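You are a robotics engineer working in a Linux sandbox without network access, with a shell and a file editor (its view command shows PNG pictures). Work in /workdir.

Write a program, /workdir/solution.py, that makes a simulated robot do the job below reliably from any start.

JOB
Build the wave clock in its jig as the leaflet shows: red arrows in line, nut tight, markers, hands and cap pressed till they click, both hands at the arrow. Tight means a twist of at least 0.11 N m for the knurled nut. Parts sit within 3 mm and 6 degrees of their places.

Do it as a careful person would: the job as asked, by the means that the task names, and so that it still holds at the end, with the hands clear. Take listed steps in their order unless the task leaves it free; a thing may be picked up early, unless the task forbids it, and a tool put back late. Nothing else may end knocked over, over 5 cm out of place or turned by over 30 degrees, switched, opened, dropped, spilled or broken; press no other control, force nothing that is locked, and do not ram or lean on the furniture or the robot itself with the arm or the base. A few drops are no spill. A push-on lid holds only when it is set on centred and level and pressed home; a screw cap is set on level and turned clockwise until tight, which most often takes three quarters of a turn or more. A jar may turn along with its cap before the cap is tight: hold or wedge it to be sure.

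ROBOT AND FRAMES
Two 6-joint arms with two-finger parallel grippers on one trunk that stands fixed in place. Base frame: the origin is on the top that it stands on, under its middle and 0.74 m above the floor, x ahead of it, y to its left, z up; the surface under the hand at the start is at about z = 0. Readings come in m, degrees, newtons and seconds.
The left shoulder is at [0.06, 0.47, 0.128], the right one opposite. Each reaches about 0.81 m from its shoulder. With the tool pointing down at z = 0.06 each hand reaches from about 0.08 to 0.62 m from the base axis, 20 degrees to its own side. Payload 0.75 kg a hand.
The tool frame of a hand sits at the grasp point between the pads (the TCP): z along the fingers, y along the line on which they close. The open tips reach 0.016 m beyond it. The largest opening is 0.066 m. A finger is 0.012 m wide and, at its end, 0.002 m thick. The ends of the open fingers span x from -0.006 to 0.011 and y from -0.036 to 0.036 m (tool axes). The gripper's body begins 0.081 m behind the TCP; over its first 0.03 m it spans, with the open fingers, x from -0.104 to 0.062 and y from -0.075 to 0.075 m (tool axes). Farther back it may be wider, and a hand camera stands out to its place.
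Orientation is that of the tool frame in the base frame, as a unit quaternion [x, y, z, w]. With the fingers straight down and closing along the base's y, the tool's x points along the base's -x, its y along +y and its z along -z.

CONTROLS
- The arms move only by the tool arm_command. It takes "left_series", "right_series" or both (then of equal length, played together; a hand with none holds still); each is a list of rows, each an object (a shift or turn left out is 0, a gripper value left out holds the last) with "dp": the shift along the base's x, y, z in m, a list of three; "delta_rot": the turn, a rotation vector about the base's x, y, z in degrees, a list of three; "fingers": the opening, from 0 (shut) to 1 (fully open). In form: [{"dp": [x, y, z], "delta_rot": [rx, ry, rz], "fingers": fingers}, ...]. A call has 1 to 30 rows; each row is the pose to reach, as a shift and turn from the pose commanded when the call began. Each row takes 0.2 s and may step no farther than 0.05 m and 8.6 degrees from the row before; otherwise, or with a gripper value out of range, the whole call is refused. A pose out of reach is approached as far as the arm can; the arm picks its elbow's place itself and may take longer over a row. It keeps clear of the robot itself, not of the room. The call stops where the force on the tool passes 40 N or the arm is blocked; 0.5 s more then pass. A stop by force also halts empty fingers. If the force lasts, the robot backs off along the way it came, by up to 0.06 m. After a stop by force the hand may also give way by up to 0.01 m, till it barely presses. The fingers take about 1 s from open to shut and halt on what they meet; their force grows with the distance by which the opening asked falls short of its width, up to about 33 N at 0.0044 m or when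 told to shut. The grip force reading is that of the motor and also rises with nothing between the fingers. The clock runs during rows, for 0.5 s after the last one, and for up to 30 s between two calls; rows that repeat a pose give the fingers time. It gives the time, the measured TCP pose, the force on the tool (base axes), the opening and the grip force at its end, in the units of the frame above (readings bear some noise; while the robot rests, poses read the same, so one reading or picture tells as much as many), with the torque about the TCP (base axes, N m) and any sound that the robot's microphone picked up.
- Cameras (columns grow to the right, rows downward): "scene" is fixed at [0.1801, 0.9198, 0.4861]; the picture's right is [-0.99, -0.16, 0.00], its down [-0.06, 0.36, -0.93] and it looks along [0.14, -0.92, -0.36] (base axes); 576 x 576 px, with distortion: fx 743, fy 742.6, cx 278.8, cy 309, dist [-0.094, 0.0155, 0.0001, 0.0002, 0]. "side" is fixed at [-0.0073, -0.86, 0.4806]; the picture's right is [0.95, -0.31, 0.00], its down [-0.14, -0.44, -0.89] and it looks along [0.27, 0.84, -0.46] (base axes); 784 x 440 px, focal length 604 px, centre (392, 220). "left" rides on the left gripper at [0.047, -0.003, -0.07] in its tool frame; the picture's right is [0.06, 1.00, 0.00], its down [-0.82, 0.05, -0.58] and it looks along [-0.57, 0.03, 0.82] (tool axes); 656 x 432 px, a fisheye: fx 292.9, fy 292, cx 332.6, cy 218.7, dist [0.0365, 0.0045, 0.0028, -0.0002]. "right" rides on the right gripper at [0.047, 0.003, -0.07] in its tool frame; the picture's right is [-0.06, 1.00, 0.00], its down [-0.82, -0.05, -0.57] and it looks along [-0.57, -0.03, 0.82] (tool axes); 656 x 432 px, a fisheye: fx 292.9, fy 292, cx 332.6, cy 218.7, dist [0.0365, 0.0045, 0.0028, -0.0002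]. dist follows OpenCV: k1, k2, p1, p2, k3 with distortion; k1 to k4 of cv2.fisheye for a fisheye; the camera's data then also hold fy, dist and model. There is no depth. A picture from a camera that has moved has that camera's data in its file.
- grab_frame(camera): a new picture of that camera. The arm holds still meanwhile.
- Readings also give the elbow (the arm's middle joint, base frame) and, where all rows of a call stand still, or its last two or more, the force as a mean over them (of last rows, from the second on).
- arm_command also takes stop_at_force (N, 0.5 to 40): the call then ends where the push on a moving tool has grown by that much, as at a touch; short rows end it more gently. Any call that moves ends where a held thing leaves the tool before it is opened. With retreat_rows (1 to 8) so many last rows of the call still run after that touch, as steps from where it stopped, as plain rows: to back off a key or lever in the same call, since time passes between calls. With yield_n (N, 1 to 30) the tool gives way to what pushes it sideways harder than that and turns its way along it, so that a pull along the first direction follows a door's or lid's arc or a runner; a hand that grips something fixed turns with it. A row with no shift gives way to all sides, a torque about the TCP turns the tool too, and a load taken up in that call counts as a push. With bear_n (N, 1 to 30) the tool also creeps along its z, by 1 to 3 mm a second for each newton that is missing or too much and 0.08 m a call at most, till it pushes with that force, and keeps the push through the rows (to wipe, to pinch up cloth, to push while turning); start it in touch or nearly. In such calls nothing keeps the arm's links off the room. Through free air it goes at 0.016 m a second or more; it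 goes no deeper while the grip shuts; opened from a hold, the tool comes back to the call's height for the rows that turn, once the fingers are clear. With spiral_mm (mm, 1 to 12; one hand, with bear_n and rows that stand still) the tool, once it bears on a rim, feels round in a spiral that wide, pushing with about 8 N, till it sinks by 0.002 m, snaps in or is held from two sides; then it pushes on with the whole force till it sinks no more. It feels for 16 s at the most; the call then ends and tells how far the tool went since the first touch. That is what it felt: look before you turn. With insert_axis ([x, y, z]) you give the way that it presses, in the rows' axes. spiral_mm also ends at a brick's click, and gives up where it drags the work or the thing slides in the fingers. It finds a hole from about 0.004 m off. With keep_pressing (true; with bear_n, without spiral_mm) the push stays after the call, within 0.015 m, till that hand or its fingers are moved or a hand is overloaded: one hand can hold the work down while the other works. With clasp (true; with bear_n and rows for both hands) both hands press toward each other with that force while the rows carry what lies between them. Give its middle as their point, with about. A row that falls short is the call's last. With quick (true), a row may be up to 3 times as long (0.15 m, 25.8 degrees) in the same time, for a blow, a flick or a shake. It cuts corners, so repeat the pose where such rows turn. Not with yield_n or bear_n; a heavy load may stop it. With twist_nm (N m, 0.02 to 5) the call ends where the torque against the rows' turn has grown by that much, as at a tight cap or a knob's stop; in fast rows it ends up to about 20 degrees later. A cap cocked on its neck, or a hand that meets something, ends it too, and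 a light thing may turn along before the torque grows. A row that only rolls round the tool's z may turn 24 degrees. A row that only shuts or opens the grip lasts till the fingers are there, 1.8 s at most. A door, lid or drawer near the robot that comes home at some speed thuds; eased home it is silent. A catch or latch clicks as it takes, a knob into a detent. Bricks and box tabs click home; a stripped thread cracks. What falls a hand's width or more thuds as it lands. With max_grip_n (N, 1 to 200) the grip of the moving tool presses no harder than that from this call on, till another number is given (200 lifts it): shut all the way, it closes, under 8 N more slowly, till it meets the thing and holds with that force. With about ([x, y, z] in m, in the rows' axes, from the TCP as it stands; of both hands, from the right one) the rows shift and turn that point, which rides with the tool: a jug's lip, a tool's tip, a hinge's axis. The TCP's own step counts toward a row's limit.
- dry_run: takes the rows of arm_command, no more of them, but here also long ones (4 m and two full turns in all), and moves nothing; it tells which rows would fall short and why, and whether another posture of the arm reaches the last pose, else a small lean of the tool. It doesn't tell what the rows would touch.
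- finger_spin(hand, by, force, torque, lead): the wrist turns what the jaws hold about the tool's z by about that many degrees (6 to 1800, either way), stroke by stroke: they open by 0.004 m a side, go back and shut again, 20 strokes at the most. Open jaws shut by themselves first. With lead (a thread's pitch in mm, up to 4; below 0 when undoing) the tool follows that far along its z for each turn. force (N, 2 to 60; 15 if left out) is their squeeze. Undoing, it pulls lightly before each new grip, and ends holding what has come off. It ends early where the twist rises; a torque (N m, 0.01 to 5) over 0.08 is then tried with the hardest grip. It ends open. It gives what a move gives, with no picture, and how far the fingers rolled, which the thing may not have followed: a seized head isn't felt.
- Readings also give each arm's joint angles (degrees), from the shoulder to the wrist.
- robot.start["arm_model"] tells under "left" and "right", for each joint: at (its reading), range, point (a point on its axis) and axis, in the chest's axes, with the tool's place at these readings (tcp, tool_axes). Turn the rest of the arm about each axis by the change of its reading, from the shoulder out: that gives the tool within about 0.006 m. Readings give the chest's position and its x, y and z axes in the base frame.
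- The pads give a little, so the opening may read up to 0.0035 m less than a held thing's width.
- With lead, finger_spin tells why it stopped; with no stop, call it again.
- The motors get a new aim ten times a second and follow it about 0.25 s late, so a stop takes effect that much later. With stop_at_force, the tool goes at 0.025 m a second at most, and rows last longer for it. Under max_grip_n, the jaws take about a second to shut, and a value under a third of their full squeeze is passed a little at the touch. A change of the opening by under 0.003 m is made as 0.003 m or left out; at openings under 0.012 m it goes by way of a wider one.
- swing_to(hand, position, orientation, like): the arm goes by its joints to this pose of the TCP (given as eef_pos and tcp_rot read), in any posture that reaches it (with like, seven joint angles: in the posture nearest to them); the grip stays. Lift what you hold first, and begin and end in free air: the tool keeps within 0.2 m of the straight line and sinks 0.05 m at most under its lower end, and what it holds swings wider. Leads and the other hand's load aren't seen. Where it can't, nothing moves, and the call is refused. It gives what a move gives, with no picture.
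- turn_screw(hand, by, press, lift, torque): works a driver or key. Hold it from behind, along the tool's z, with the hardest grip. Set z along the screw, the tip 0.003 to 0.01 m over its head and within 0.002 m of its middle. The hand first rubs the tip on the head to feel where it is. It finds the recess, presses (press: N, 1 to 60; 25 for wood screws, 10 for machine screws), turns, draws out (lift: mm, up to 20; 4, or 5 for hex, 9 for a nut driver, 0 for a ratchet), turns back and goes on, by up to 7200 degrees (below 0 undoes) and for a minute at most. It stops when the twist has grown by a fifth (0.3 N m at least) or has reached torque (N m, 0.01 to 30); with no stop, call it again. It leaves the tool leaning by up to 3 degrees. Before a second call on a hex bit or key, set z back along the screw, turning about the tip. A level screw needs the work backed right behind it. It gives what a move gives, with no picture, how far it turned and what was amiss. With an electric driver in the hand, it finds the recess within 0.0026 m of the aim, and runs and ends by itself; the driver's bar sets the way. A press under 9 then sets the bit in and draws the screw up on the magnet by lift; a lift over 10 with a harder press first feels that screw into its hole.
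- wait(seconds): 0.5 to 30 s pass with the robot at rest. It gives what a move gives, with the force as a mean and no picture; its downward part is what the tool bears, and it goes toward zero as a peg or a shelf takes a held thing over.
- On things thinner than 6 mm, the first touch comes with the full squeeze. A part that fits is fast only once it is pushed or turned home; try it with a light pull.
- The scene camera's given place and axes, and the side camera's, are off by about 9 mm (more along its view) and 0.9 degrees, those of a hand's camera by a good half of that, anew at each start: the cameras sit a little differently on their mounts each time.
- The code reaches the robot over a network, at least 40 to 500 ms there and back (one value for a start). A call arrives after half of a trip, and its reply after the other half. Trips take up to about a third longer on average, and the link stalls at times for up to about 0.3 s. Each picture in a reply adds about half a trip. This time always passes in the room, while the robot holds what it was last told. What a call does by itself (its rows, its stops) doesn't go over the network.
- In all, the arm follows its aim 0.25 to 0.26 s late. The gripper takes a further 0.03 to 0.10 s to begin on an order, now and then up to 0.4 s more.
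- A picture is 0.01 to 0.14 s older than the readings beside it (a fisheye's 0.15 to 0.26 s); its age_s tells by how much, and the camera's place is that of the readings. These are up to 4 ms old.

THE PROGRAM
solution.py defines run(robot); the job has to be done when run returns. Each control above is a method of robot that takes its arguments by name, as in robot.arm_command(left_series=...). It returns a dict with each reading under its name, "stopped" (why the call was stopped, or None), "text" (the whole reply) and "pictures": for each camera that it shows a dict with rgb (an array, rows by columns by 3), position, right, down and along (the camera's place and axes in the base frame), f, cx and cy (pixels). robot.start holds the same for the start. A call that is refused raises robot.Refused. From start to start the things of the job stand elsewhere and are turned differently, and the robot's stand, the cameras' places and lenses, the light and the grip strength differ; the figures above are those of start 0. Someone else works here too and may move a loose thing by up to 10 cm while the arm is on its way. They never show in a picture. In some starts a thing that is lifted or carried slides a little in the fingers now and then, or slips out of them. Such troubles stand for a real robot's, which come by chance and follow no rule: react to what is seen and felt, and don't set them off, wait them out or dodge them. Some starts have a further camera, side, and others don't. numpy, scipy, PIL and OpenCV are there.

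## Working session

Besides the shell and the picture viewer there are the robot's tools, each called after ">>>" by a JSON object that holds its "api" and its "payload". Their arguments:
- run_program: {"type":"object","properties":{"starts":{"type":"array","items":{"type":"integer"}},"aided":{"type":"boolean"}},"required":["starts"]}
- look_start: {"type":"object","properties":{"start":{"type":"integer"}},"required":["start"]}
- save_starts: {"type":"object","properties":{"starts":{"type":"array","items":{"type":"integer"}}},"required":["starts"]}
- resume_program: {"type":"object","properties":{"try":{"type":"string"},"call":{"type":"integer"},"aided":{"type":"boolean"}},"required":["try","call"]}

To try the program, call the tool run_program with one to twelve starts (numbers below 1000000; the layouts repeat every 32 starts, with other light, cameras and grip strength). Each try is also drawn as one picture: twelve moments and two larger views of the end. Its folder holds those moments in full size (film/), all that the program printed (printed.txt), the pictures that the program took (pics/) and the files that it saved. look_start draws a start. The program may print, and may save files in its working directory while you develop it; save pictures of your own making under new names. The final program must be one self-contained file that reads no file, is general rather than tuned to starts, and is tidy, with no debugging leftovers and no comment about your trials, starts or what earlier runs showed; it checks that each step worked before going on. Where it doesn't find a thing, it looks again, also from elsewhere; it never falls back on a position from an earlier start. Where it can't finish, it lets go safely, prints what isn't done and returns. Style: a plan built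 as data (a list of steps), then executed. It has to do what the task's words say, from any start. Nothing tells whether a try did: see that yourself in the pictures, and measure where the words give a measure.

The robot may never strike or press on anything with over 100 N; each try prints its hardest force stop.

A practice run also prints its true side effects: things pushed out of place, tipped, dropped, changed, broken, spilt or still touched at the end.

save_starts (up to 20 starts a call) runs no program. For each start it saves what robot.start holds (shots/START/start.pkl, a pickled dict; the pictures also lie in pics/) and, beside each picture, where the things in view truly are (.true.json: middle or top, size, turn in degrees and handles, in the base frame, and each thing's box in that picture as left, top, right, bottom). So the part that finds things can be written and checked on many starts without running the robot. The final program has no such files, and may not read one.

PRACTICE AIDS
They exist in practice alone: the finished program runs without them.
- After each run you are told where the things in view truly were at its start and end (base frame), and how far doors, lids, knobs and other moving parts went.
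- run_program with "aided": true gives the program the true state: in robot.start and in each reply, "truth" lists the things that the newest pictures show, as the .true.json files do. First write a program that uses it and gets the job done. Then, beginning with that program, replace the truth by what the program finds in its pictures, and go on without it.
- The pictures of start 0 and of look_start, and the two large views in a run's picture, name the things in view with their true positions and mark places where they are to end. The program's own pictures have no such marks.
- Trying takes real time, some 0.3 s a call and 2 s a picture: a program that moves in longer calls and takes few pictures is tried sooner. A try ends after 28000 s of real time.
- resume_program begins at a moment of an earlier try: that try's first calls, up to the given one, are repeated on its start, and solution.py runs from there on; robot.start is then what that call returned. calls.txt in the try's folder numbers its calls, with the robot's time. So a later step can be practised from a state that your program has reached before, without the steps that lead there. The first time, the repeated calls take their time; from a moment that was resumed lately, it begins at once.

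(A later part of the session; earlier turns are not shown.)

```bash
cd /workdir; cat src/a_*.py src/b_*.py
```

```text
"""Builds the wave clock in its jig.

The hand cameras first calibrate both arms on the jig, the trays and the dial. The leaflet's steps
are then drawn up as a list and carried out one by one, each checked by sight before the next.
Lengths are in metres and angles in degrees unless a name or a comment says otherwise.
"""
import itertools
from dataclasses import dataclass, field
from functools import partial

import cv2
import numpy as np
from scipy import ndimage
from scipy.spatial.transform import Rotation

# ---------------------------------------------------------------- geometry

MM = 0.001
X, Y, Z = np.eye(3)
DOWN = np.diag([-1.0, 1.0, -1.0])


def turn(vector):
    """Rotation matrix of a rotation vector."""
    return cv2.Rodrigues(np.radians(np.asarray(vector, float)))[0]


def turn_of(matrix):
    """Rotation vector of a rotation matrix."""
    return Rotation.from_matrix(matrix).as_rotvec(degrees=True)


def norm(v):
    return np.linalg.norm(v, axis=-1)


def unit(v):
    v = np.asarray(v, float)
    return v / (norm(v)[..., None] + 1e-12)


def wrap(angle, period=360.0):
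    return (angle + period / 2) % period - period / 2


def bearing(v):
    return float(np.degrees(np.arctan2(v[1], v[0])))


def heading(angle):
    a = np.radians(angle)
    return np.stack([np.cos(a), np.sin(a), np.zeros_like(a)], -1)


def angle_between(a, b):
    return float(np.degrees(np.arccos(np.clip(unit(a) @ unit(b), -1, 1))))


def attitude(yaw, pitch=0.0, roll=0.0):
    """Tool axes: fingers down, swung forward by pitch towards the bearing yaw, rolled about themselves."""
    return turn(Z * yaw) @ turn(-Y * pitch) @ DOWN @ turn(Z * roll)


class Pose:
    """A rigid placement: origin p and axes R."""

    def __init__(self, p=(0, 0, 0), R=np.eye(3)):
        self.p, self.R = np.array(p, float), np.array(R, float)

    def __matmul__(self, other):
        return Pose(self.p + self.R @ other.p, self.R @ other.R)

    def __call__(self, points):
        return np.asarray(points, float) @ self.R.T + self.p

    def inverse(self):
        return Pose(-self.R.T @ self.p, self.R.T)

    def shifted(self, by):
        return Pose(self.p + by, self.R)

    def turned(self, vector, about=None):
        about, R = self.p if about is None else about, turn(vector)
        return Pose(about + R @ (self.p - about), R @ self.R)

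    def towards(self, other, part):
        return Pose(self.p + (other.p - self.p) * part, turn(turn_of(other.R @ self.R.T) * part) @ self.R)

    @property
    def yaw(self):
        return bearing(self.R[:, 0])

    @property
    def tilt(self):
        return angle_between(self.R[:, 2], Z)


def level(p, yaw=0.0):
    return Pose(p, turn(Z * yaw))


# ---------------------------------------------------------------- the arms' linkage

SIDES = ('left', 'right')
SENSE = {'left': -1.0, 'right': 1.0}
SHOULDER = {'left': np.array([0.06, 0.47, 0.128]), 'right': np.array([0.06, -0.47, 0.128])}
LINKS = np.array([[0, 0, 0], [0.06, 0, 0.3], [0, 0, 0.3], [0, 0, 0], [0, 0, 0], [0, 0, 0.2]])


def forward(side, q, base=None):
    """The tool's pose at joint angles q, with a point on each joint's axis and that axis."""
    base = base or Pose(SHOULDER[side])
    p, R, points, axes = base.p, base.R, [], []
    for axis, angle, link in zip((Z * SENSE[side], Y, Y, Z * SENSE[side], Y, Z * SENSE[side]), q, LINKS):
        points.append(p)
        axes.append(R @ axis)
        R = R @ turn(axis * angle)
        p = p + R @ link
    return Pose(p, R), np.array(points), np.array(axes)


def inverse(side, tool, base=None, wrist_down=True):
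    """Joint angles for a tool pose (elbow up, wrist bent down or up), or None beyond the arm's length."""
    tool = (base or Pose(SHOULDER[side])).inverse() @ tool
    wrist = tool.p - LINKS[5, 2] * tool.R[:, 2]
    upper, fore, crook = norm(LINKS[1]), norm(LINKS[2]), np.arctan2(LINKS[1, 0], LINKS[1, 2])
    cosine = (wrist @ wrist - upper ** 2 - fore ** 2) / (2 * upper * fore)
    if abs(cosine) >= 1:
        return None
    bend = np.arccos(cosine)
    lean = np.arctan2(norm(wrist[:2]), wrist[2]) - np.arctan2(fore * np.sin(bend), upper + fore * cosine)
    q = np.degrees([np.arctan2(wrist[1], wrist[0]), lean - crook, bend + crook])
    M = (turn(Z * q[0]) @ turn(Y * (q[1] + q[2]))).T @ tool.R
    hand = np.degrees([np.arctan2(M[1, 2], M[0, 2]), np.arccos(np.clip(M[2, 2], -1, 1)), np.arctan2(M[2, 1], -M[2, 0])])
    if not wrist_down:
        hand = wrap(hand * [1, -1, 1] + [180, 0, 180])
    return np.r_[q, hand] * [SENSE[side], 1, 1, SENSE[side], 1, SENSE[side]]


def slides(directions):
    """Twists (motion of the origin, turn in radians) per millimetre along these directions."""
    return np.c_[directions * MM, np.zeros_like(directions)]


def hinges(points, axes):
    """Twists per degree about these axes."""
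    return np.radians(np.c_[np.cross(points, axes), axes])


# ---------------------------------------------------------------- pictures

LINEAR = ((np.arange(256) / 255.0) ** 2.2).astype(np.float32)


def camera_mount(side):
    """Where a hand camera is meant to sit in its tool's frame."""
    s = -SENSE[side]
    axes = np.array([[0.0603 * s, 0.9982, 0], [-0.8164, 0.0494 * s, -0.5755], [-0.5744, 0.0346 * s, 0.8179]])
    return Pose([0.0474, -0.0029 * s, -0.0703], Rotation.from_matrix(axes.T).as_matrix())


MOUNT = {side: camera_mount(side) for side in SIDES}


class Camera:
    """A fisheye camera at a pose."""

    def __init__(self, pose, focal, centre, dist):
        self.pose, self.p, self.focal, self.centre, self.dist = pose, pose.p, focal, centre, dist

    def at(self, pose):
        return Camera(pose, self.focal, self.centre, self.dist)

    def stretch(self, theta):
        t, k = theta * theta, self.dist
        return 1 + t * (k[0] + t * (k[1] + t * (k[2] + t * k[3])))

    def project(self, points):
        v = (points - self.p) @ self.pose.R
        r = np.hypot(v[..., 0], v[..., 1]) + 1e-12
        theta = np.minimum(np.arctan2(r, v[..., 2]), 1.7)
        return v[..., :2] * (theta * self.stretch(theta) / r)[..., None] * self.focal + self.centre

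    def rays(self, pixels):
        v = (np.asarray(pixels, float) - self.centre) / self.focal
        theta = bent = norm(v) + 1e-12
        for _ in range(6):
            theta = bent / self.stretch(theta)
        return np.concatenate([v * (np.sin(theta) / bent)[..., None], np.cos(theta)[..., None]], -1) @ self.pose.R.T

    def on_level(self, pixels, z):
        rays = self.rays(pixels)
        return self.p + rays * ((z - self.p[2]) / np.minimum(rays[..., 2:], -1e-3))

    def slope(self, points, normals):
        """How many pixels the points' images move along the normals, per metre along x, y and z."""
        moved = self.project(points[:, None] + 1e-5 * np.eye(3)) - self.project(points)[:, None]
        return (moved * normals[:, None]).sum(-1) / 1e-5


def sample(image, pixels):
    """Bilinear values of an image at an array of pixel positions; 0 outside it."""
    shape = pixels.shape[:-1]
    count = int(np.prod(shape))
    grid = np.zeros((count // 512 + 1, 512, 2), np.float32)
    grid.reshape(-1, 2)[:count] = pixels.reshape(-1, 2)
    values = cv2.remap(image, grid, None, cv2.INTER_LINEAR)
    return values.reshape(-1, *image.shape[2:])[:count].reshape(shape + image.shape[2:])


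@dataclass
class Outline:
    """Points on a thing's edges, each with the edge's direction and a direction out of the thing."""
    points: np.ndarray
    along: np.ndarray
    out: np.ndarray

    def __add__(self, other):
        return Outline(*(np.vstack(pair) for pair in zip(vars(self).values(), vars(other).values())))

    def __getitem__(self, keep):
        return Outline(self.points[keep], self.along[keep], self.out[keep])

    def placed(self, pose):
        return Outline(pose(self.points), self.along @ pose.R.T, self.out @ pose.R.T)

    def flipped(self):
        return Outline(self.points, self.along, -self.out)

    def facing(self, eye):
        """The cosine between each point's way out and its way to the eye."""
        return (unit(eye - self.points) * self.out).sum(1)

    def seen_by(self, camera):
        """The points' pixels and the outward normals in the picture."""
        pixels = camera.project(self.points)
        tangent = unit(camera.project(self.points + 1e-5 * self.along) - pixels)
        normal = tangent[:, ::-1] * [1, -1]
        outward = ((camera.project(self.points + 1e-5 * self.out) - pixels) * normal).sum(1)
        return pixels, normal * np.where(outward < 0, -1, 1)[:, None]


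def joined(outlines):
    return sum(outlines, Outline(*np.zeros((3, 0, 3))))


def circle(centre, radius, count):
    out = heading(np.arange(count) * 360.0 / count)
    return Outline(np.asarray(centre, float) + radius * out, np.cross(Z, out), out)


def line(a, b, out, count, margin=0.06):
    a, b = np.asarray(a, float), np.asarray(b, float)
    points = a + np.outer(np.linspace(margin, 1 - margin, count), b - a)
    return Outline(points, np.tile(unit(b - a), (count, 1)), np.tile(unit(out), (count, 1)))


def polygon(corners, z, spacing, closed=True):
    """The edges between corners that run anticlockwise on the level z."""
    corners = [np.array([x, y, z]) for x, y in corners]
    pairs = zip(corners, corners[1:] + corners[:1] * closed)
    return joined(line(a, b, np.cross(b - a, Z), max(2, int(norm(b - a) / spacing))) for a, b in pairs)


def rectangle(length, width):
    return [(length / 2, -width / 2), (length / 2, width / 2), (-length / 2, width / 2), (-length / 2, -width / 2)]


def strongest_rise(image, pixels, normals, reach):
    """Offset along each normal, within reach pixels, where the image rises (a colour image: changes) most; and by how much."""
    steps = np.arange(-np.ceil(reach) - 4, np.ceil(reach) + 4.1, 0.5)
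    grid = pixels[:, None] + normals[:, None] * steps[:, None]
    aside = (normals[:, ::-1] * [1, -1])[:, None]
    profile = sum(sample(image, grid + aside * k) for k in (-1, 0, 1)) / 3
    rise = ndimage.gaussian_filter1d(profile, 1.6, axis=1, order=1) * 2
    rise = norm(rise) if image.ndim == 3 else rise
    best = np.where(np.abs(steps) <= reach, rise * (1 - 0.4 * (steps / reach) ** 2), -np.inf).argmax(1)
    rows = np.arange(len(best))
    best += np.argmax([rise[rows, best + k] for k in (-1, 0, 1)], axis=0) - 1
    a, b, c = (rise[rows, best + k] for k in (-1, 0, 1))
    offset = steps[best] + 0.25 * np.clip((a - c) / np.minimum(a - 2 * b + c, -1e-9), -1, 1)
    return offset, np.where((b >= a) & (b >= c), b, 0)


# Edges of a finger, in millimetres from its pad's plane (tool axes): across the tip, up the far side, up the back.
FINGER_EDGES = np.array([[[8.6, 0, 15.6], [-1.4, -0.1, 15.6]], [[-1.35, -0.15, 15.6], [-10.8, 2.5, -10.4]], [[8.5, 1.95, 15.6], [13.8, 13.15, -10.4]]])
FINGER_HULL = np.array([[8.6, 0, 15.6], [-1.4, -0.1, 15.6], [8.5, 1.95, 15.6], [-1.4, 1.95, 15.6], [-10.8, 2.5, -10.4], [13.8, 13.2, -10.4],
                        [-28, 7, -58], [36, 7, -58], [24, 25, -38], [36, 30, -58], [-28, 30, -58]])


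def finger_points(points, width, sign):
    return (points * MM + Y * width / 2) * [1, sign, 1]


def finger_outline(width):
    """The fingers' visible edges in the tool's frame."""
    parts = []
    for sign in (1, -1):
        for (a, b), out, count, margin in zip(finger_points(FINGER_EDGES, width, sign), (Z, -Y * sign, Y * sign), (6, 14, 12), (0.22, 0.1, 0.12)):
            parts.append(line(a, b, out, count, margin))
    return joined(parts)


class Picture:
    """A hand camera's picture with the joint angles it was taken at, and its colours sorted."""

    def __init__(self, side, data, width, cal, wrist_down=True):
        self.side, self.width, self.rgb, self.cal = side, width, data['rgb'], cal
        axes = Rotation.from_matrix(np.array([data['right'], data['down'], data['along']]).T).as_matrix()
        self.q = inverse(side, Pose(data['position'], axes) @ MOUNT[side].inverse(), None, wrist_down)
        self.lens = Camera(MOUNT[side], np.array([data['f'], data['fy']]), np.array([data['cx'], data['cy']]) - 0.5, data['dist'])
        self.sightings, self.equations, self.layers = {}, None, {}

    def layer(self, name):
        if name not in self.layers:
            self.layers[name] = getattr(self, 'make_' + name)()
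        return self.layers[name]

    def make_colour(self):
        """Linear colours, scaled so that the green bench has the same colour in every light."""
        colour = LINEAR[self.rgb]
        coarse = cv2.resize(colour, None, fx=0.25, fy=0.25, interpolation=cv2.INTER_AREA).reshape(-1, 3)
        bench = coarse[(coarse[:, 0] < 0.7 * coarse[:, 1]) & (coarse[:, 2] < 0.85 * coarse[:, 1]) & (coarse[:, 1] > 0.03)]
        if len(bench) < 200:
            return colour
        cast = np.median(bench / bench[:, 1:2], axis=0)
        gain = (np.array([0.43, 1, 0.55]) / cast) ** 0.6 * 0.2 / np.percentile(bench[:, 1], 65)
        return colour * gain.astype(np.float32)

    def make_smooth(self):
        return cv2.GaussianBlur(self.layer('colour'), (0, 0), 1.0)

    def make_light(self):
        return self.layer('colour').mean(2)

    def make_shade(self):
        return np.sqrt(self.layer('light'))

    def make_tint(self):
        """Colours in which a change of hue counts for more than a change of brightness."""
        root = np.sqrt(self.layer('colour') + 0.002)
        return root - 0.7 * root.mean(2, keepdims=True)

    def make_warmth(self):
        return self.layer('colour')[..., 0] - 0.8 * self.layer('colour')[..., 1]

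    def make_hue(self):
        """Logarithms of red over green and of blue over green."""
        logs = np.log(self.layer('smooth') + 0.003)
        return np.dstack([logs[..., 0] - logs[..., 1], logs[..., 2] - logs[..., 1]])

    def make_bench(self):
        red, blue = self.layer('hue').transpose(2, 0, 1)
        return ((red < -0.3) & (blue < -0.15)).astype(np.float32)

    def make_wood(self):
        red, blue = self.layer('hue').transpose(2, 0, 1)
        return ((red > 0.05) & (blue < -0.5) & (red < 1.3)).astype(np.float32)

    def make_black(self):
        red, blue = self.layer('hue').transpose(2, 0, 1)
        return ((self.layer('smooth').mean(2) < 0.05) & (red > -0.3) & (red < 0.45) & (blue > -0.55) & (blue < 0.5)).astype(np.float32)

    def make_gold(self):
        red, blue = self.layer('hue').transpose(2, 0, 1)
        gleam = (red > -0.25) & (blue < -0.4) & (red + 0.25 * blue < -0.17)
        return np.maximum((blue < -1.95) & (red < 1.1), 0.7 * gleam).astype(np.float32)

    def make_steel(self):
        red, blue = self.layer('hue').transpose(2, 0, 1)
        return ((self.layer('smooth').mean(2) > 0.04) & (red > -0.25) & (red < 0.3) & (blue > -0.5) & (blue < 0.3)).astype(np.float32)

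    def make_red(self):
        red, blue = self.layer('hue').transpose(2, 0, 1)
        return ((red > 1.2) & (red - blue > 1.2) & (blue > -0.9)).astype(np.float32)

    def make_clear(self):
        """1 where neither the fingers nor the lens's rim hide the view."""
        clear = np.zeros(self.rgb.shape[:2], np.uint8)
        cv2.circle(clear, tuple(self.lens.centre.astype(int).tolist()), 322, 1, -1)
        clear[:3], clear[-3:], clear[:, :3], clear[:, -3:] = 0, 0, 0, 0
        for sign in (1, -1):
            corners = finger_points(FINGER_HULL, self.width, sign)
            chords = corners[:, None, None] + (corners - corners[:, None])[:, :, None] * np.linspace(0, 1, 12)[:, None]
            cv2.polylines(clear, self.lens.at(self.cal.mount(self.side)).project(chords).reshape(-1, 12, 2).round().astype(np.int32), False, 0, 5)
        count, labels, stats, _ = cv2.connectedComponentsWithStats(clear, connectivity=4)
        return (labels == 1 + stats[1:, cv2.CC_STAT_AREA].argmax()).astype(np.float32)

    def forget(self):
        self.layers = {}
```

```bash
cd /workdir; cat src/c_*.py src/d_*.py
```

```text
# ---------------------------------------------------------------- calibration

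@dataclass
class Edges:
    """Points on a thing's edges (in its own frame), where a picture shows them, and how many were looked for."""
    points: np.ndarray
    pixels: np.ndarray
    normals: np.ndarray
    sought: int
    scatter: float


class Calibration:
    """One least-squares estimate of both arms' errors and of the landmarks' places. Its unknowns are in mm and degrees."""
    SHAKE = np.array([0.12, 0.12, 0.12, 0.04, 0.04, 0.04])

    def __init__(self):
        self.x, self.sigma, self.covariance = np.zeros(0), np.zeros(0), np.zeros((0, 0))
        self.blocks, self.homes, self.shapes, self.pictures = {}, {}, {}, []
        for side in SIDES:
            self.add_block(side + ' arm', [7, 7, 2, 0.5, 0.5, 1, 0.7, 0.7, 2.5, 2.5, 2.5])
            self.add_block(side + ' mount', [3.5, 3.5, 3.5, 0.4, 0.4, 0.4])
            self.add_block(side + ' lens', [0.15, 0.4, 0.4])

    def add_block(self, name, sigma):
        self.blocks[name] = np.arange(len(sigma)) + len(self.x)
        self.x, self.sigma = np.r_[self.x, np.zeros(len(sigma))], np.r_[self.sigma, sigma]
        self.covariance = np.pad(self.covariance, (0, len(sigma))) + np.diag(np.r_[0 * self.x[:-len(sigma)], np.square(sigma)])

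    def add_landmark(self, name, shape, home, shift=30.0, swivel=8.0, rise=0.01):
        """Starts a landmark, or starts it anew after it has moved; what it has taught so far is kept."""
        if name in self.blocks:
            for table in (self.blocks, self.homes, self.shapes, *(picture.sightings for picture in self.pictures)):
                if name in table:
                    table[name, len(self.x)] = table.pop(name)
        self.homes[name], self.shapes[name] = home, shape
        self.add_block(name, [shift, shift, rise, rise / 5, rise / 5, swivel])

    def landmark(self, name):
        x = self.x[self.blocks[name]]
        return self.homes[name].turned(x[3:]).shifted(x[:3] * MM)

    def base(self, side):
        x = self.x[self.blocks[side + ' arm']]
        return Pose(SHOULDER[side] + x[:3] * MM, turn([x[3], x[4], 0]))

    def zeros(self, side):
        return self.x[self.blocks[side + ' arm']][5:]

    def mount(self, side):
        x = self.x[self.blocks[side + ' mount']]
        return MOUNT[side].turned(x[3:]).shifted(x[:3] * MM)

    def tool(self, side, q):
        """Where the tool truly is when the joints read q."""
        return forward(side, q + self.zeros(side), self.base(side))[0]

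    def joints(self, side, tool, wrist_down=True):
        """What the joints read when the tool truly has this pose."""
        q = inverse(side, tool, self.base(side), wrist_down)
        return None if q is None else q - self.zeros(side)

    def camera(self, picture):
        x, lens = self.x[self.blocks[picture.side + ' lens']], picture.lens
        pose = self.tool(picture.side, picture.q) @ self.mount(picture.side)
        return Camera(pose, lens.focal * (1 + x[0] / 100), lens.centre + x[1:], lens.dist)

    def place(self, picture, landmark):
        return self.tool(picture.side, picture.q) if landmark == 'fingers' else self.landmark(landmark)

    def shape(self, picture, landmark):
        return partial(finger_shape, picture.width) if landmark == 'fingers' else self.shapes[landmark]

    def linearise(self, picture, landmark, edges):
        """Residuals in pixels, their derivatives by all unknowns, and by a shake of the hand."""
        side, camera, place = picture.side, self.camera(picture), self.place(picture, landmark)
        tool, points, axes = forward(side, picture.q + self.zeros(side), self.base(side))
        world = place(edges.points)
        pixels, slope = camera.project(world), camera.slope(world, edges.normals)
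        wrench = np.c_[slope, np.cross(world, slope)]
        J, shake = np.zeros((len(world), len(self.x))), np.zeros((len(world), 6))
        J[:, self.blocks[side + ' mount']] = -wrench @ np.vstack([slides(tool.R.T), hinges(camera.p, tool.R.T)]).T
        J[:, self.blocks[side + ' lens']] = np.c_[((pixels - camera.centre) * edges.normals).sum(1) / 100, edges.normals]
        if landmark != 'fingers':
            J[:, self.blocks[side + ' arm']] = -wrench @ np.vstack([slides(np.eye(3)), hinges(points[0], np.eye(3)[:2]), hinges(points, axes)]).T
            J[:, self.blocks[landmark]] = wrench @ np.vstack([slides(np.eye(3)), hinges(place.p, np.eye(3))]).T
            shake = wrench @ np.vstack([slides(np.eye(3)), hinges(camera.p, np.eye(3))]).T * self.SHAKE
        return ((pixels - edges.pixels) * edges.normals).sum(1), J, shake

    def spread(self, picture, landmark):
        """The present uncertainty, in pixels, of where a picture shows a landmark's edges."""
        place, camera = self.place(picture, landmark), self.camera(picture)
        outline = joined(outline for outline, _ in shown_sets(self.shape(picture, landmark), place, picture, camera))
        if len(outline.points) < 8:
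            return 0.0
        J = self.linearise(picture, landmark, Edges(outline.points, *outline.placed(place).seen_by(camera), 0, 1))[1]
        return float(np.sqrt(np.percentile(((J @ self.covariance) * J).sum(1), 90)))

    def set_up(self, picture):
        """A picture's share of the normal equations, with outliers weighed down and the shake eliminated."""
        parts = [np.column_stack(self.linearise(picture, name, edges)) / edges.scatter for name, edges in picture.sightings.items() if len(edges.points)]
        if not parts:
            picture.equations = None
            return
        rows = np.vstack(parts)
        rows /= np.sqrt(1 + (rows[:, :1] / 1.5) ** 2)
        used = np.flatnonzero(np.abs(rows[:, 1:-6]).max(0))
        main, shake = np.c_[rows[:, 0], rows[:, 1 + used]], rows[:, -6:]
        mixed = shake.T @ main
        normal = main.T @ main - mixed.T @ np.linalg.solve(shake.T @ shake + np.eye(6), mixed)
        picture.equations = used, normal[1:, 1:], normal[1:, 1:] @ self.x[used] - normal[1:, 0]

    def solve(self, pictures, rounds=2):
        for _ in range(rounds):
            for picture in pictures:
                self.set_up(picture)
            A, b = np.diag(self.sigma ** -2.0), np.zeros(len(self.x))
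            for used, share, pull in (p.equations for p in self.pictures if p.equations):
                A[np.ix_(used, used)] += share
                b[used] += pull
            self.covariance = np.linalg.inv(A)
            self.x = self.covariance @ b

    def absorb(self, picture, landmarks, reach=None):
        """Finds the landmarks' edges in a picture, searching ever more narrowly, and takes them into the estimate."""
        if picture not in self.pictures:
            self.pictures.append(picture)
        reach = float(np.clip(reach or 3 * max(self.spread(picture, name) for name in landmarks), 4, 40))
        while True:
            for name in landmarks:
                picture.sightings[name] = shape_edges(self.shape(picture, name), self.place(picture, name), picture, self.camera(picture), max(reach, 2))
            self.solve([picture])
            if reach < 2:
                return
            reach *= 0.6

    def agreement(self, landmark, pictures):
        """How many of a landmark's edge points the pictures show where the estimate puts them, and how many were looked for."""
        sightings = [(p, p.sightings[landmark]) for p in pictures if landmark in p.sightings]
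        agreeing = sum(int((np.abs(self.linearise(p, landmark, edges)[0]) < 0.8).sum()) for p, edges in sightings if len(edges.points))
        return agreeing, sum(edges.sought for _, edges in sightings)


# ---------------------------------------------------------------- the jig, the trays and the dial

JIG_RADIUS, JIG_FLOOR, TAB_END, TAB_HALF = 0.1147, 0.006, 0.1497, 0.0247
POCKET_INNER, POCKET_OUTER, POCKET_FLOOR, POCKET_TOP = 0.0288, 0.035, 0.030, 0.036
POSTS, POST_TOP = 0.1 * heading(-15.0 + 60 * np.arange(6)), 0.049
BOARDS = {'rack': (0.1596, 0.1196, 0.012), 'tray': (0.2494, 0.0994, 0.008)}
RACK_HOLES = np.array([[x, y, 0.012] for x in (-0.06, -0.02, 0.02, 0.06) for y in (-0.04, 0, 0.04)])
BAR_TOP, LEAFLET_LENGTH = 0.016, 0.42
DIAL_RADIUS, DIAL_THICKNESS, HOLE_RING, STAND_HEIGHT = 0.110, 0.006, 0.09625, 0.040
HOURS = range(1, 13)


def dial_hole(hour):
    """An hour's hole in the dial's frame, whose origin is the middle of the face and whose x is the arrow."""
    return HOLE_RING * heading(-30.0 * hour)


def hole_radius(hour):
    return 0.00325 if hour % 3 else 0.00425


# A shape gives a thing's edges as seen from an eye (both in its own frame), each with the sort of step it shows.

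def finger_shape(width, eye):
    return [(finger_outline(width), 'dark')]


def dial_shape(eye, hours=HOURS, centre=True):
    rim = circle([0, 0, 0], DIAL_RADIUS, 120)
    holes = [circle(dial_hole(hour), hole_radius(hour), 12) for hour in hours] + [circle([0, 0, 0], 0.00433, 12)] * centre
    return [(rim[rim.facing(eye) < 0], 'rim'), (joined(holes), 'hole')]


def slab_shape(top, thickness, eye):
    side_seen = top.facing(eye) * thickness / norm(top.points - eye)
    return [(top[side_seen <= 0.001], 'board'), (top[side_seen > 0.001], 'crease')]


def board_shape(name, eye):
    length, breadth, thickness = BOARDS[name]
    return slab_shape(polygon(rectangle(length, breadth), thickness, 0.006), thickness, eye)


def jig_shape(eye, turned=True, pocket=True):
    """The jig's base; with turned also its tab, and with pocket the walls that take the movement."""
    top, walls = circle([0, 0, JIG_FLOOR], JIG_RADIUS, 120), []
    if turned:
        tab = [(JIG_RADIUS, -TAB_HALF), (TAB_END, -TAB_HALF), (TAB_END, TAB_HALF), (JIG_RADIUS, TAB_HALF)]
        top = top[top.points[:, 0] < JIG_RADIUS * 0.965] + polygon(tab, JIG_FLOOR, 0.006, False)
    if turned and pocket:
        outer, inner = (polygon([(w, 0.014), (w, w), (-w, w), (-w, -w), (w, -w), (w, -0.014)], POCKET_TOP, 0.006, False) for w in (POCKET_OUTER, POCKET_INNER))
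        walls = outer + inner.flipped()
        walls = [(walls[walls.facing(eye) < 0], 'wall')]
    return slab_shape(top, JIG_FLOOR, eye) + walls


def shown_sets(shape, place, picture, camera):
    for outline, sort in shape(place.inverse()(camera.p)):
        points = place(outline.points)
        shown = (sample(picture.layer('clear'), camera.project(points)) > 0.99) & (norm(points - camera.p) < 0.55)
        yield (outline if sort == 'dark' else outline[shown]), sort


def shape_edges(shape, place, picture, camera, reach):
    """Looks for a shape's edges within reach pixels of where they are expected."""
    light, bench, wood, clear = (picture.layer(name) for name in ('light', 'bench', 'wood', 'clear'))
    coarse, found, shown = reach > 5, [(np.zeros((0, 3)), np.zeros((0, 2)), np.zeros((0, 2)))], 0
    for outline, sort in shown_sets(shape, place, picture, camera):
        if len(outline.points) == 0 or (coarse and sort in ('hole', 'wall')):
            continue
        pixels, normals = outline.placed(place).seen_by(camera)
        if sort in ('board', 'crease'):
            image, least = (bench - wood, 0.1) if coarse else (-picture.layer('warmth'), 0.01)
        elif sort == 'rim':
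            image, least = (bench + wood, 0.1) if coarse else (-light, 0.015)
        else:
            image, least = (picture.layer('shade'), 0.02) if coarse else (light, 0.008)
        offset, rise = strongest_rise(image, pixels, normals, reach)
        pixels = pixels + normals * offset[:, None]
        inner, outer = pixels - 3.5 * normals, pixels + 3.5 * normals
        good = rise > least
        if sort == 'dark':
            good &= sample(light, inner) < 0.3 * sample(light, outer)
        else:
            good &= np.minimum(sample(clear, inner), sample(clear, outer)) > 0.99
        if sort == 'board' or (sort == 'crease' and coarse):
            good &= np.minimum(sample(wood, inner), sample(bench, outer)) > 0.5
        elif sort == 'crease':
            good &= np.minimum(sample(wood, inner), sample(wood, pixels + 3 * normals)) > 0.5
        elif sort == 'rim':
            good &= sample(wood, inner) < 0.5
        elif sort == 'hole':
            good &= sample(light, pixels - 2 * normals) < 0.6 * sample(light, outer)
        found.append((outline.points[good], pixels[good], normals[good]))
        shown += len(good)
    return Edges(*map(np.concatenate, zip(*found)), shown, max(0.4, reach / 5))


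def top_view(cal, pictures, image_of, z, step=0.004):
    """The mean of a layer over pictures, laid out on the level z; with the places of its cells."""
    cells = np.stack(np.meshgrid(np.arange(-0.1, 0.8, step), np.arange(-0.6, 0.6, step), [z], indexing='ij'), -1)[:, :, 0]
    total, count = np.zeros(cells.shape[:2], np.float32), np.zeros(cells.shape[:2], np.float32)
    for picture in pictures:
        camera = cal.camera(picture)
        pixels = camera.project(cells)
        clear = sample(picture.layer('clear'), pixels) * (unit(camera.p - cells)[..., 2] > 0.5)
        total += clear * sample(image_of(picture), pixels)
        count += clear
    return total / np.maximum(count, 1), cells


def spot_landmark(cal, pictures, name, allowed):
    """The rough pose at which a landmark best fits the pictures, among the cells that are allowed; and how well, from 0 to 1."""
    grid = np.stack(np.meshgrid(*[np.arange(-56, 57) * 0.004] * 2, [0], indexing='ij'), -1)[:, :, 0]
    if name in ('dial', 'leaflet'):
        view, cells = top_view(cal, pictures, lambda p: (1 - p.layer('wood')) * (p.layer('light') > 0.04) - 2 * p.layer('bench'), STAND_HEIGHT * (name == 'dial'))
    else:
        view, cells = top_view(cal, pictures, lambda p: p.layer('wood') - p.layer('bench'), 0.01)
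    best = (-1, None)
    for yaw in {'dial': [0], 'jig': [0], 'leaflet': range(-24, 25, 3)}.get(name, range(-134, -45, 4)):
        x, y, _ = level([0, 0, 0], yaw).inverse()(grid).transpose(2, 0, 1)
        if name in BOARDS:
            outside = np.maximum(np.abs(x) - BOARDS[name][0] / 2, np.abs(y) - BOARDS[name][1] / 2)
        elif name == 'leaflet':
            outside = np.where(x < 0.03, np.maximum(-x, np.abs(y) - LEAFLET_LENGTH / 2), 1)
        else:
            outside = np.hypot(x, y) - (DIAL_RADIUS if name == 'dial' else JIG_RADIUS)
        inner, ring = outside < 0, (outside > 0) & (outside < 0.016)
        score = cv2.filter2D(view, -1, (inner / inner.sum() - 0.7 * ring / ring.sum()).astype(np.float32), borderType=cv2.BORDER_CONSTANT) / 1.7
        at = np.unravel_index(np.where(allowed(cells), score, -9).argmax(), score.shape)
        if score[at] > best[0]:
            best = score[at], level(cells[at] * [1, 1, 0] + Z * (name == 'dial') * (STAND_HEIGHT + DIAL_THICKNESS), yaw)
    return best[1], best[0]


def spot_arrow(cal, pictures, centre, radius):
    """The bearing, from a centre, of the red arrow that lies about radius away on the centre's level."""
    angles, radii = np.arange(0, 360, 1.0), radius + np.linspace(-0.012, 0.012, 13)
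    cells = centre + heading(angles)[:, None] * radii[:, None]
    votes = np.zeros(len(angles))
    for picture in pictures:
        red, blue = sample(picture.layer('hue'), cal.camera(picture).project(cells)).transpose(2, 0, 1)
        votes += ((red > 1.5) & (red - blue > 1.5)).sum(1)
    votes = ndimage.gaussian_filter1d(votes, 3, mode='wrap')
    return wrap(angles[votes.argmax()]) if votes.max() > 1 else None
```

```bash
cd /workdir; cat src/e_*.py src/f_*.py src/g_*.py
```

```text
# ---------------------------------------------------------------- moving an arm

FULL_OPENING = 0.066
STIFFNESS = np.array([43, 265, 227, 78, 74, 10.4])
JOINT_RANGE = np.array([[-170, 170], [-95, 68], [20, 172], [-165, 165], [-100, 121], [-168, 168]])


class Setback(Exception):
    """A step did not work out; it may be tried again."""


def in_range(q):
    return q is not None and bool(np.all((q > JOINT_RANGE[:, 0]) & (q < JOINT_RANGE[:, 1]))) and abs(q[4]) > 10


def joint_lag(side, q):
    """How far the joints trail their command: by weight, and by friction in either direction."""
    tool, points, axes = forward(side, q)
    weights = ((1, 0.35 * points[1] + 0.65 * points[2], 7.8), (2, (points[2] + points[3]) / 2, 7.8), (5, tool([0, 0, -0.12]), 7.4))
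    load = sum((np.cross(at - points, -Z * weight) * axes).sum(1) * (np.arange(6) <= last) for last, at, weight in weights)
    return -load * [0, 0.146, 0.146, 0.8, 0.3, 0], np.array([0.1, 0.3, 0.19, 0.15, 0.22, 0.2]) + np.abs(load) * [0, 0.053, 0.05, 0.1, 0, 0]


def eased(count):
    """Fractions of a way that takes about count steps, slow at both ends."""
    speeds = np.ones(1) if count <= 1 else np.r_[0.45, np.ones(int(np.ceil(count - 1))), 0.5, 0.2]
    return np.cumsum(speeds) / speeds.sum()


class Arm:
    """One arm. Its poses are true ones: the calibration and the joints' lag are allowed for."""

    def __init__(self, robot, side, cal):
        self.robot, self.side, self.cal = robot, side, cal
        self.read(robot.start)
        self.command = forward(side, self.q)[0].shifted(Z * 0.0053).turned(Y * -0.87)
        self.doubt = 1.0

    def read(self, reply):
        self.reply = reply
        self.width, self.force = reply[self.side + '_grip_width'], np.array(reply[self.side + '_contact_force'])
        told = Pose(reply[self.side + '_eef_pos'], Rotation.from_quat(reply[self.side + '_tcp_rot']).as_matrix())
        q = np.delete(np.array(reply[self.side + '_joint angles'], float), 2)
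        tool, points, axes = forward(self.side, q)
        J = np.vstack([np.eye(6) / 0.04, np.radians(np.cross(axes, tool.p - points)).T / 0.00008, axes.T / 0.04])
        self.q = q + np.linalg.lstsq(J, np.r_[np.zeros(6), (told.p - tool.p) / 0.00008, turn_of(told.R @ tool.R.T) / 0.04], rcond=None)[0]

    @property
    def pose(self):
        return self.cal.tool(self.side, self.q)

    def joints(self, pose):
        return self.cal.joints(self.side, pose, self.q[4] > 0)

    def reaches(self, pose):
        return in_range(self.joints(pose))

    def way(self, start, goal, step=0.036):
        """Poses along the straight line; the wrist turns as its joints allow. None if some are out of reach."""
        first, last = self.joints(start), self.joints(goal)
        if first is None or not in_range(last):
            return None
        swing = np.abs(last - first)[3:].max()
        poses = [start.towards(goal, part) for part in eased(max(norm(goal.p - start.p) / step, norm(turn_of(goal.R @ start.R.T)) / 6.5))]
        if swing > 60 or not all(map(self.reaches, poses[2:])):
            parts = eased(max(norm(goal.p - start.p) / step, swing / 6.5))
            poses = [Pose(start.p + part * (goal.p - start.p), self.cal.tool(self.side, first + part * (last - first)).R) for part in parts]
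        return poses if all(map(self.reaches, poses[2:])) else None

    def send(self, commands, opening=None, **options):
        rows = [{'dp': (c.p - self.command.p).tolist(), 'delta_rot': turn_of(c.R @ self.command.R.T).tolist()} for c in commands]
        if opening is not None:
            rows = [dict(row, fingers=float(np.clip(opening / FULL_OPENING, 0, 1))) for row in rows]
        self.command = commands[-1]
        return self.note(self.robot.arm_command(**{self.side + '_series': rows}, **options), 'bear_n' in options)

    def note(self, reply, adrift=False):
        """Takes in a reply. After a call that steered itself, the commanded pose is guessed and then learnt anew."""
        self.read(reply)
        self.cut_short = bool(reply['stopped']) or 'out of reach' in reply['text']
        if adrift or self.cut_short:
            self.command, self.doubt = forward(self.side, self.q + joint_lag(self.side, self.q)[0])[0], 1.0
        return reply

    def commands_for(self, poses):
        """The commands that take the tool through these poses, and the one that then holds it still."""
        commands, before, way = [], self.q, np.zeros(6)
        for pose in poses:
            q = self.joints(pose)
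            if q is None:
                raise Setback(f'the {self.side} arm cannot reach {pose.p.round(3)}')
            moving = np.abs(q - before) > [0.025, 0.04, 0.04, 0.08, 0.08, 0.15]
            way, before = np.where(moving, np.sign(q - before), way), np.where(moving, q, before)
            sag, friction = joint_lag(self.side, q)
            goal, last = forward(self.side, q + sag + way * friction)[0], (commands or [self.command])[-1]
            pieces = int(max(norm(goal.p - last.p) / 0.049, norm(turn_of(goal.R @ last.R.T)) / 8.4)) + 1
            commands += [last.towards(goal, (k + 1) / pieces) for k in range(pieces)]
        return commands, forward(self.side, q + sag + 0.3 * way * friction)[0]

    def follow(self, poses, opening=None, rest=1, free=True, **options):
        """Moves through the poses. A move through free air also corrects the idea of the commanded pose."""
        commands, holding = self.commands_for(poses)
        commands += commands[-1:] * 2 + [holding] * rest
        for k in range(0, len(commands), 30):
            self.send(commands[k:k + 30], opening, **options)
            if self.cut_short:
                return False
        if free:
            miss = forward(self.side, self.q)[0], forward(self.side, self.joints(poses[-1]))[0]
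            self.command = self.command.shifted(self.doubt * (miss[0].p - miss[1].p)).turned(self.doubt * turn_of(miss[0].R @ miss[1].R.T))
            self.doubt = max(0.25, self.doubt * 0.6)
        return True

    def go(self, *goals, step=0.036, **options):
        ways = [self.way(a, b, step) for a, b in zip((self.pose,) + goals, goals)]
        if None in ways:
            raise Setback(f'the {self.side} arm has no way to {goals[-1].p.round(3)}')
        if not self.follow(sum(ways, []), **options):
            raise Setback(f'the {self.side} arm was stopped: {self.reply["stopped"] or "out of reach"}')

    def settle(self, goal, within=0.0006, height=0.0012, tries=6):
        """Corrects until the tool is within a level distance, and a height, of the goal."""
        for _ in range(tries):
            miss = self.pose.p - goal.p
            if norm(miss[:2]) < within and abs(miss[2]) < height:
                return True
            self.go(goal)
        return False

    def yielding(self, pose, force, at):
        """The pose to aim at so that the tool, kept at this pose by what it touches at the point at, exerts the force."""
        q = self.joints(pose)
        if q is None:
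            raise Setback(f'the {self.side} arm cannot reach {pose.p.round(3)}')
        tool, points, axes = forward(self.side, q)
        return self.cal.tool(self.side, q + np.degrees((np.cross(tool(at) - points, force) * axes).sum(1) / STIFFNESS))

    def push(self, goal, forces, way=-Z, opening=None, at=(0, 0, 0.015)):
        """Leans on what the tool touches with one force after the other, such that it does not slide off the goal."""
        aims = [self.joints(self.yielding(goal, way * force, at)) for force in forces]
        return self.send([forward(self.side, q + joint_lag(self.side, q)[0])[0] for q in aims], opening)

    def fingers(self, opening, rows=3, **options):
        self.send([self.command] * rows, opening, **options)

    def look(self):
        return Picture(self.side, self.robot.grab_frame(camera=self.side)['pictures'][self.side], self.width, self.cal, self.q[4] > 0)

    def view_of(self, target, distance, pitch=0.0, roll=0.0, yaw=0.0, off=18.0):
        """The tool pose from which the camera sees a target at a distance, off degrees from the fingers' direction."""
        R = attitude(bearing(target - SHOULDER[self.side]) + yaw, pitch, roll)
        return Pose(target - distance * R @ turn(-Y * off) @ Z - R @ MOUNT[self.side].p, R)


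# ---------------------------------------------------------------- the parts' shapes

def prism(corners, low, high):
    return np.array([[x, y, z] for z in (low, high) for x, y in corners], float) * MM


def drum(diameter, low, high):
    return prism(heading(np.arange(0, 360, 12.0))[:, :2] * diameter / 2, low, high)


@dataclass(eq=False)
class Kind:
    """A sort of part. Its frame has the origin in the middle of the face it rests on when fitted, and z up its axis."""
    name: str
    tone: str
    width: float
    height: float
    solids: list
    peg: float = 0.0

    def middle(self, pose):
        return pose([0, 0, self.height / 2])

    def resting(self, place, R):
        """The pose, with these axes, in which it rests on a surface with its middle over the place."""
        offset = R @ [0, 0, self.height / 2]
        return Pose([*(place - offset)[:2], place[2] - (np.vstack(self.solids) @ R[2]).min()], R)


def round_part(name, tone, width, height, *more, peg=0.0, bevel=0.0):
    body = np.vstack([drum(width, bevel, height - bevel), drum(width - 2 * bevel, 0, height)]) if bevel else drum(width, 0, height)
    return Kind(name, tone, width * MM, height * MM, [body, *more], peg * MM)


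def blade(length, widest, half_width):
    return prism([(0, -2.8), (widest, -half_width), (length, 0), (widest, half_width), (0, 2.8)], 0.5, 1.5)


BODY = [(x + 2.5 * np.cos(a), y + 2.5 * np.sin(a)) for k, (x, y) in enumerate(rectangle(51, 51)) for a in np.radians(90 * k - 90 + np.arange(0, 91, 30))]
MOVEMENT = Kind('clock movement', 'black', 0.056, 0.016, [prism(BODY, 0.5, 15.5), prism([(28, -9), (50, -9), (50, 9), (28, 9)], 1, 2),
                                                          drum(8, 16, 32), drum(5, 32, 41.5), drum(3, 41.5, 49.5), drum(1.6, 49.5, 54.5)])
RUBBER = round_part('rubber washer', 'black', 24, 3)
BRASS = round_part('brass washer', 'gold', 20, 2)
NUT = round_part('knurled nut', 'steel', 19.5, 6)
LARGE = round_part('large marker', 'gold', 17, 10, drum(7.6, -5, 0), peg=5, bevel=0.6)
SMALL = round_part('small marker', 'black', 13, 10, drum(5.8, -5, 0), peg=5, bevel=0.6)
HOUR = round_part('hour hand', 'black', 14, 8, blade(55, 35, 7))
MINUTE = round_part('minute hand', 'black', 14, 8, blade(85, 55, 4.6))
CAP = round_part('red cap', 'red', 12, 8)
KIT = {MOVEMENT: 1, MINUTE: 1, HOUR: 1, RUBBER: 1, BRASS: 1, NUT: 1, CAP: 1, LARGE: 4, SMALL: 8}
POINTED = (MOVEMENT, HOUR, MINUTE)


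def silhouette(solids, pose, camera, spacing=2.0):
    """Points (in the part's frame) along the outline of its convex solids, their pixels, outward normals and solids."""
    hulls, found = [], []
    for number, solid in enumerate(solids):
        pixels = camera.project(pose(solid))
        order = cv2.convexHull(pixels.astype(np.float32), returnPoints=False)[:, 0]
        ring = np.r_[order, order[0]]
        sides = np.diff(pixels[ring], axis=0)
        normals = unit(sides[:, ::-1] * [1, -1])
        normals *= np.sign((normals * (pixels[order] - pixels.mean(0))).sum())
        hulls.append((normals, (normals * pixels[order]).sum(1)))
        way = np.r_[0, np.cumsum(norm(sides))]
        at = (np.arange(int(np.clip(way[-1] / spacing, 8, 160))) + 0.5)
        at *= way[-1] / len(at)
        points = np.column_stack([np.interp(at, way, solid[ring, k]) for k in range(3)])
        found.append((points, normals[np.searchsorted(way, at) - 1], np.full(len(at), number)))
    points, normals, owner = map(np.concatenate, zip(*found))
    pixels, keep = camera.project(pose(points)), np.ones(len(points), bool)
    for number, (outward, limit) in enumerate(hulls):
        keep &= (owner == number) | (((pixels + 1.5 * normals) @ outward.T - limit).max(1) > 0.5)
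    return points[keep], pixels[keep], normals[keep], owner[keep]


@dataclass
class Fit:
    """A part's pose as pictures show it: its uncertainty (mm, degrees), and how much of the visible outline agrees."""
    pose: Pose
    sigma: np.ndarray
    support: float
    count: int


def part_edges(kind, pose, picture, camera, reach):
    points, pixels, normals, owner = silhouette(kind.solids, pose, camera)
    shown = sample(picture.layer('clear'), pixels + 2 * normals) > 0.99
    points, pixels, normals, owner = points[shown], pixels[shown], normals[shown], owner[shown]
    dark = (kind.tone == 'black') & ((kind is not MOVEMENT) | (owner == 0))
    offset, good = np.zeros(len(points)), np.zeros(len(points), bool)
    if dark.any():
        offset[dark], rise = strongest_rise(picture.layer('shade' if reach > 2.5 else 'light'), pixels[dark], normals[dark], reach)
        good[dark] = rise > (0.012 if reach > 2.5 else 0.003)
    if not dark.all():
        offset[~dark], rise = strongest_rise(picture.layer('tint'), pixels[~dark], normals[~dark], reach)
        good[~dark] = rise > 0.008
    return Edges(points[good], (pixels + normals * offset[:, None])[good], normals[good], len(points), max(0.5, reach / 3))


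def fit_pose(edges_of, start, sigma, views, reach):
    """Fits a thing's edges to (picture, camera) views. sigma: how far (mm, degrees) it may be from the start pose."""
    x, sigma = np.zeros(6), np.asarray(sigma, float)
    for narrowing in (1, 0.7, 0.45, 0.25, 0, 0):
        pose = start.turned(x[3:]).shifted(x[:3] * MM)
        found = [(camera, edges_of(pose, picture, camera, np.clip(narrowing * reach * camera.focal[0] / norm(camera.p - pose.p), 1.8, 25))) for picture, camera in views]
        for _ in range(3):
            pose, A, b, agree = start.turned(x[3:]).shifted(x[:3] * MM), np.diag(sigma ** -2.0), -x / sigma ** 2, 0
            for camera, edges in found:
                world = pose(edges.points)
                slope = camera.slope(world, edges.normals)
                J = np.c_[slope * MM, np.radians(np.cross(world - pose.p, slope))]
                miss = ((camera.project(world) - edges.pixels) * edges.normals).sum(1)
                weight = 0.3 / (edges.scatter ** 2 + miss ** 2)
                A, b, agree = A + J.T @ (J * weight[:, None]), b - J.T @ (weight * miss), agree + (np.abs(miss) < 0.9).sum()
            x = x + np.linalg.solve(A, b)
    sought = sum(edges.sought for _, edges in found)
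    return Fit(start.turned(x[3:]).shifted(x[:3] * MM), np.sqrt(np.diag(np.linalg.inv(A))), agree / max(sought, 1), int(agree))


def fit_part(kind, start, sigma, views, reach=0.004):
    return fit_pose(partial(part_edges, kind), start, sigma, views, reach)


def fit_shape(shape, start, sigma, views, reach=0.004):
    return fit_pose(partial(shape_edges, shape), start, sigma, views, reach)


# ---------------------------------------------------------------- keeping clear

class Solid:
    """A box or a drum, given by the pose of its foot's middle and its size."""

    def __init__(self, foot, length, breadth, height):
        self.foot, self.round = foot, breadth is None
        self.half = np.array([length, breadth or length, height]) / 2

    def distance(self, points):
        v = np.abs((points - self.foot.p) @ self.foot.R - Z * self.half)
        if self.round:
            v = np.c_[np.hypot(v[:, 0], v[:, 1]), 0 * v[:, 0], v[:, 2]]
        v = v - self.half
        return norm(np.maximum(v, 0)) + np.minimum(v.max(1), 0)


def pillar(foot, diameter, height):
    return Solid(Pose(foot), diameter, None, height)


def lattice(low, high, spacing):
    """Points on the edges and faces of a box given in millimetres."""
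    ticks = [np.linspace(a, b, int(np.ceil((b - a) / spacing)) + 1) for a, b in zip(low, high)]
    points = np.stack(np.meshgrid(*ticks), -1).reshape(-1, 3)
    return points[((points == low) | (points == high)).any(1)]


# Cross-sections of a finger in millimetres: z, then its x range and its y range from the pad's plane.
FINGER_SECTIONS = np.array([[-78, -28, 38, 7, 30], [-58, -28, 38, 7, 30], [-38, -21, 26, 4, 25], [-10.4, -10.8, 13.8, 0, 13.2], [15.6, -1.4, 8.6, 0, 2]])
FINGER_SKIN = np.vstack([lattice([x0, y0, z], [x1, y1, z], 4 + (16 - z) / 5) for z in (15.6, 12, 8, 3, -3, -10, -18, -27, -38, -50, -64)
                         for x0, x1, y0, y1 in [[np.interp(z, FINGER_SECTIONS[:, 0], column) for column in FINGER_SECTIONS.T[1:]]]])
HAND_SKIN = MM * np.vstack([lattice([-20, -75, -105], [30, 75, -78], 18), lattice([-115, -22, -145], [-20, 22, -93], 24), lattice([30, -18, -98], [62, 18, -72], 18)])
TRUNK = [pillar([0, 0, 0], 0.11, 0.07), Solid(Pose([0, 0, 0], turn(-Y * 8)), 0.075, None, 0.9)]
PEDESTALS = [pillar(SHOULDER[side] * [1, 1, 0], diameter, height) for side in SIDES for diameter, height in ((0.21, 0.03), (0.16, 0.16))]


def hand_points(opening):
    return np.vstack([finger_points(FINGER_SKIN, opening, 1), finger_points(FINGER_SKIN, opening, -1), HAND_SKIN])


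def limb_balls(cal, side, q):
    """Centres and radii of balls that cover an arm from above its shoulder to its hand."""
    tool, points, _ = forward(side, q + cal.zeros(side), cal.base(side))
    stretches = ((points[1], points[2], np.linspace(0.6, 1, 4)), (points[2], points[3], np.linspace(0.1, 1, 9)), (points[3], tool.p, np.linspace(0.15, 0.4, 3)))
    centres = np.vstack([a + np.outer(parts, b - a) for a, b, parts in stretches])
    return centres, np.full(len(centres), 0.042)


def gap(solids, points, radii=0.0):
    """The least distance from points, or balls, to the solids."""
    middle = points.mean(0)
    reach, least = norm(points - middle).max() + np.max(radii), 1.0
    for distance, solid in sorted(((solid.distance(middle[None])[0], solid) for solid in solids), key=lambda pair: pair[0]):
        if distance - reach < least:
            least = min(least, (solid.distance(points) - radii).min())
    return least
```

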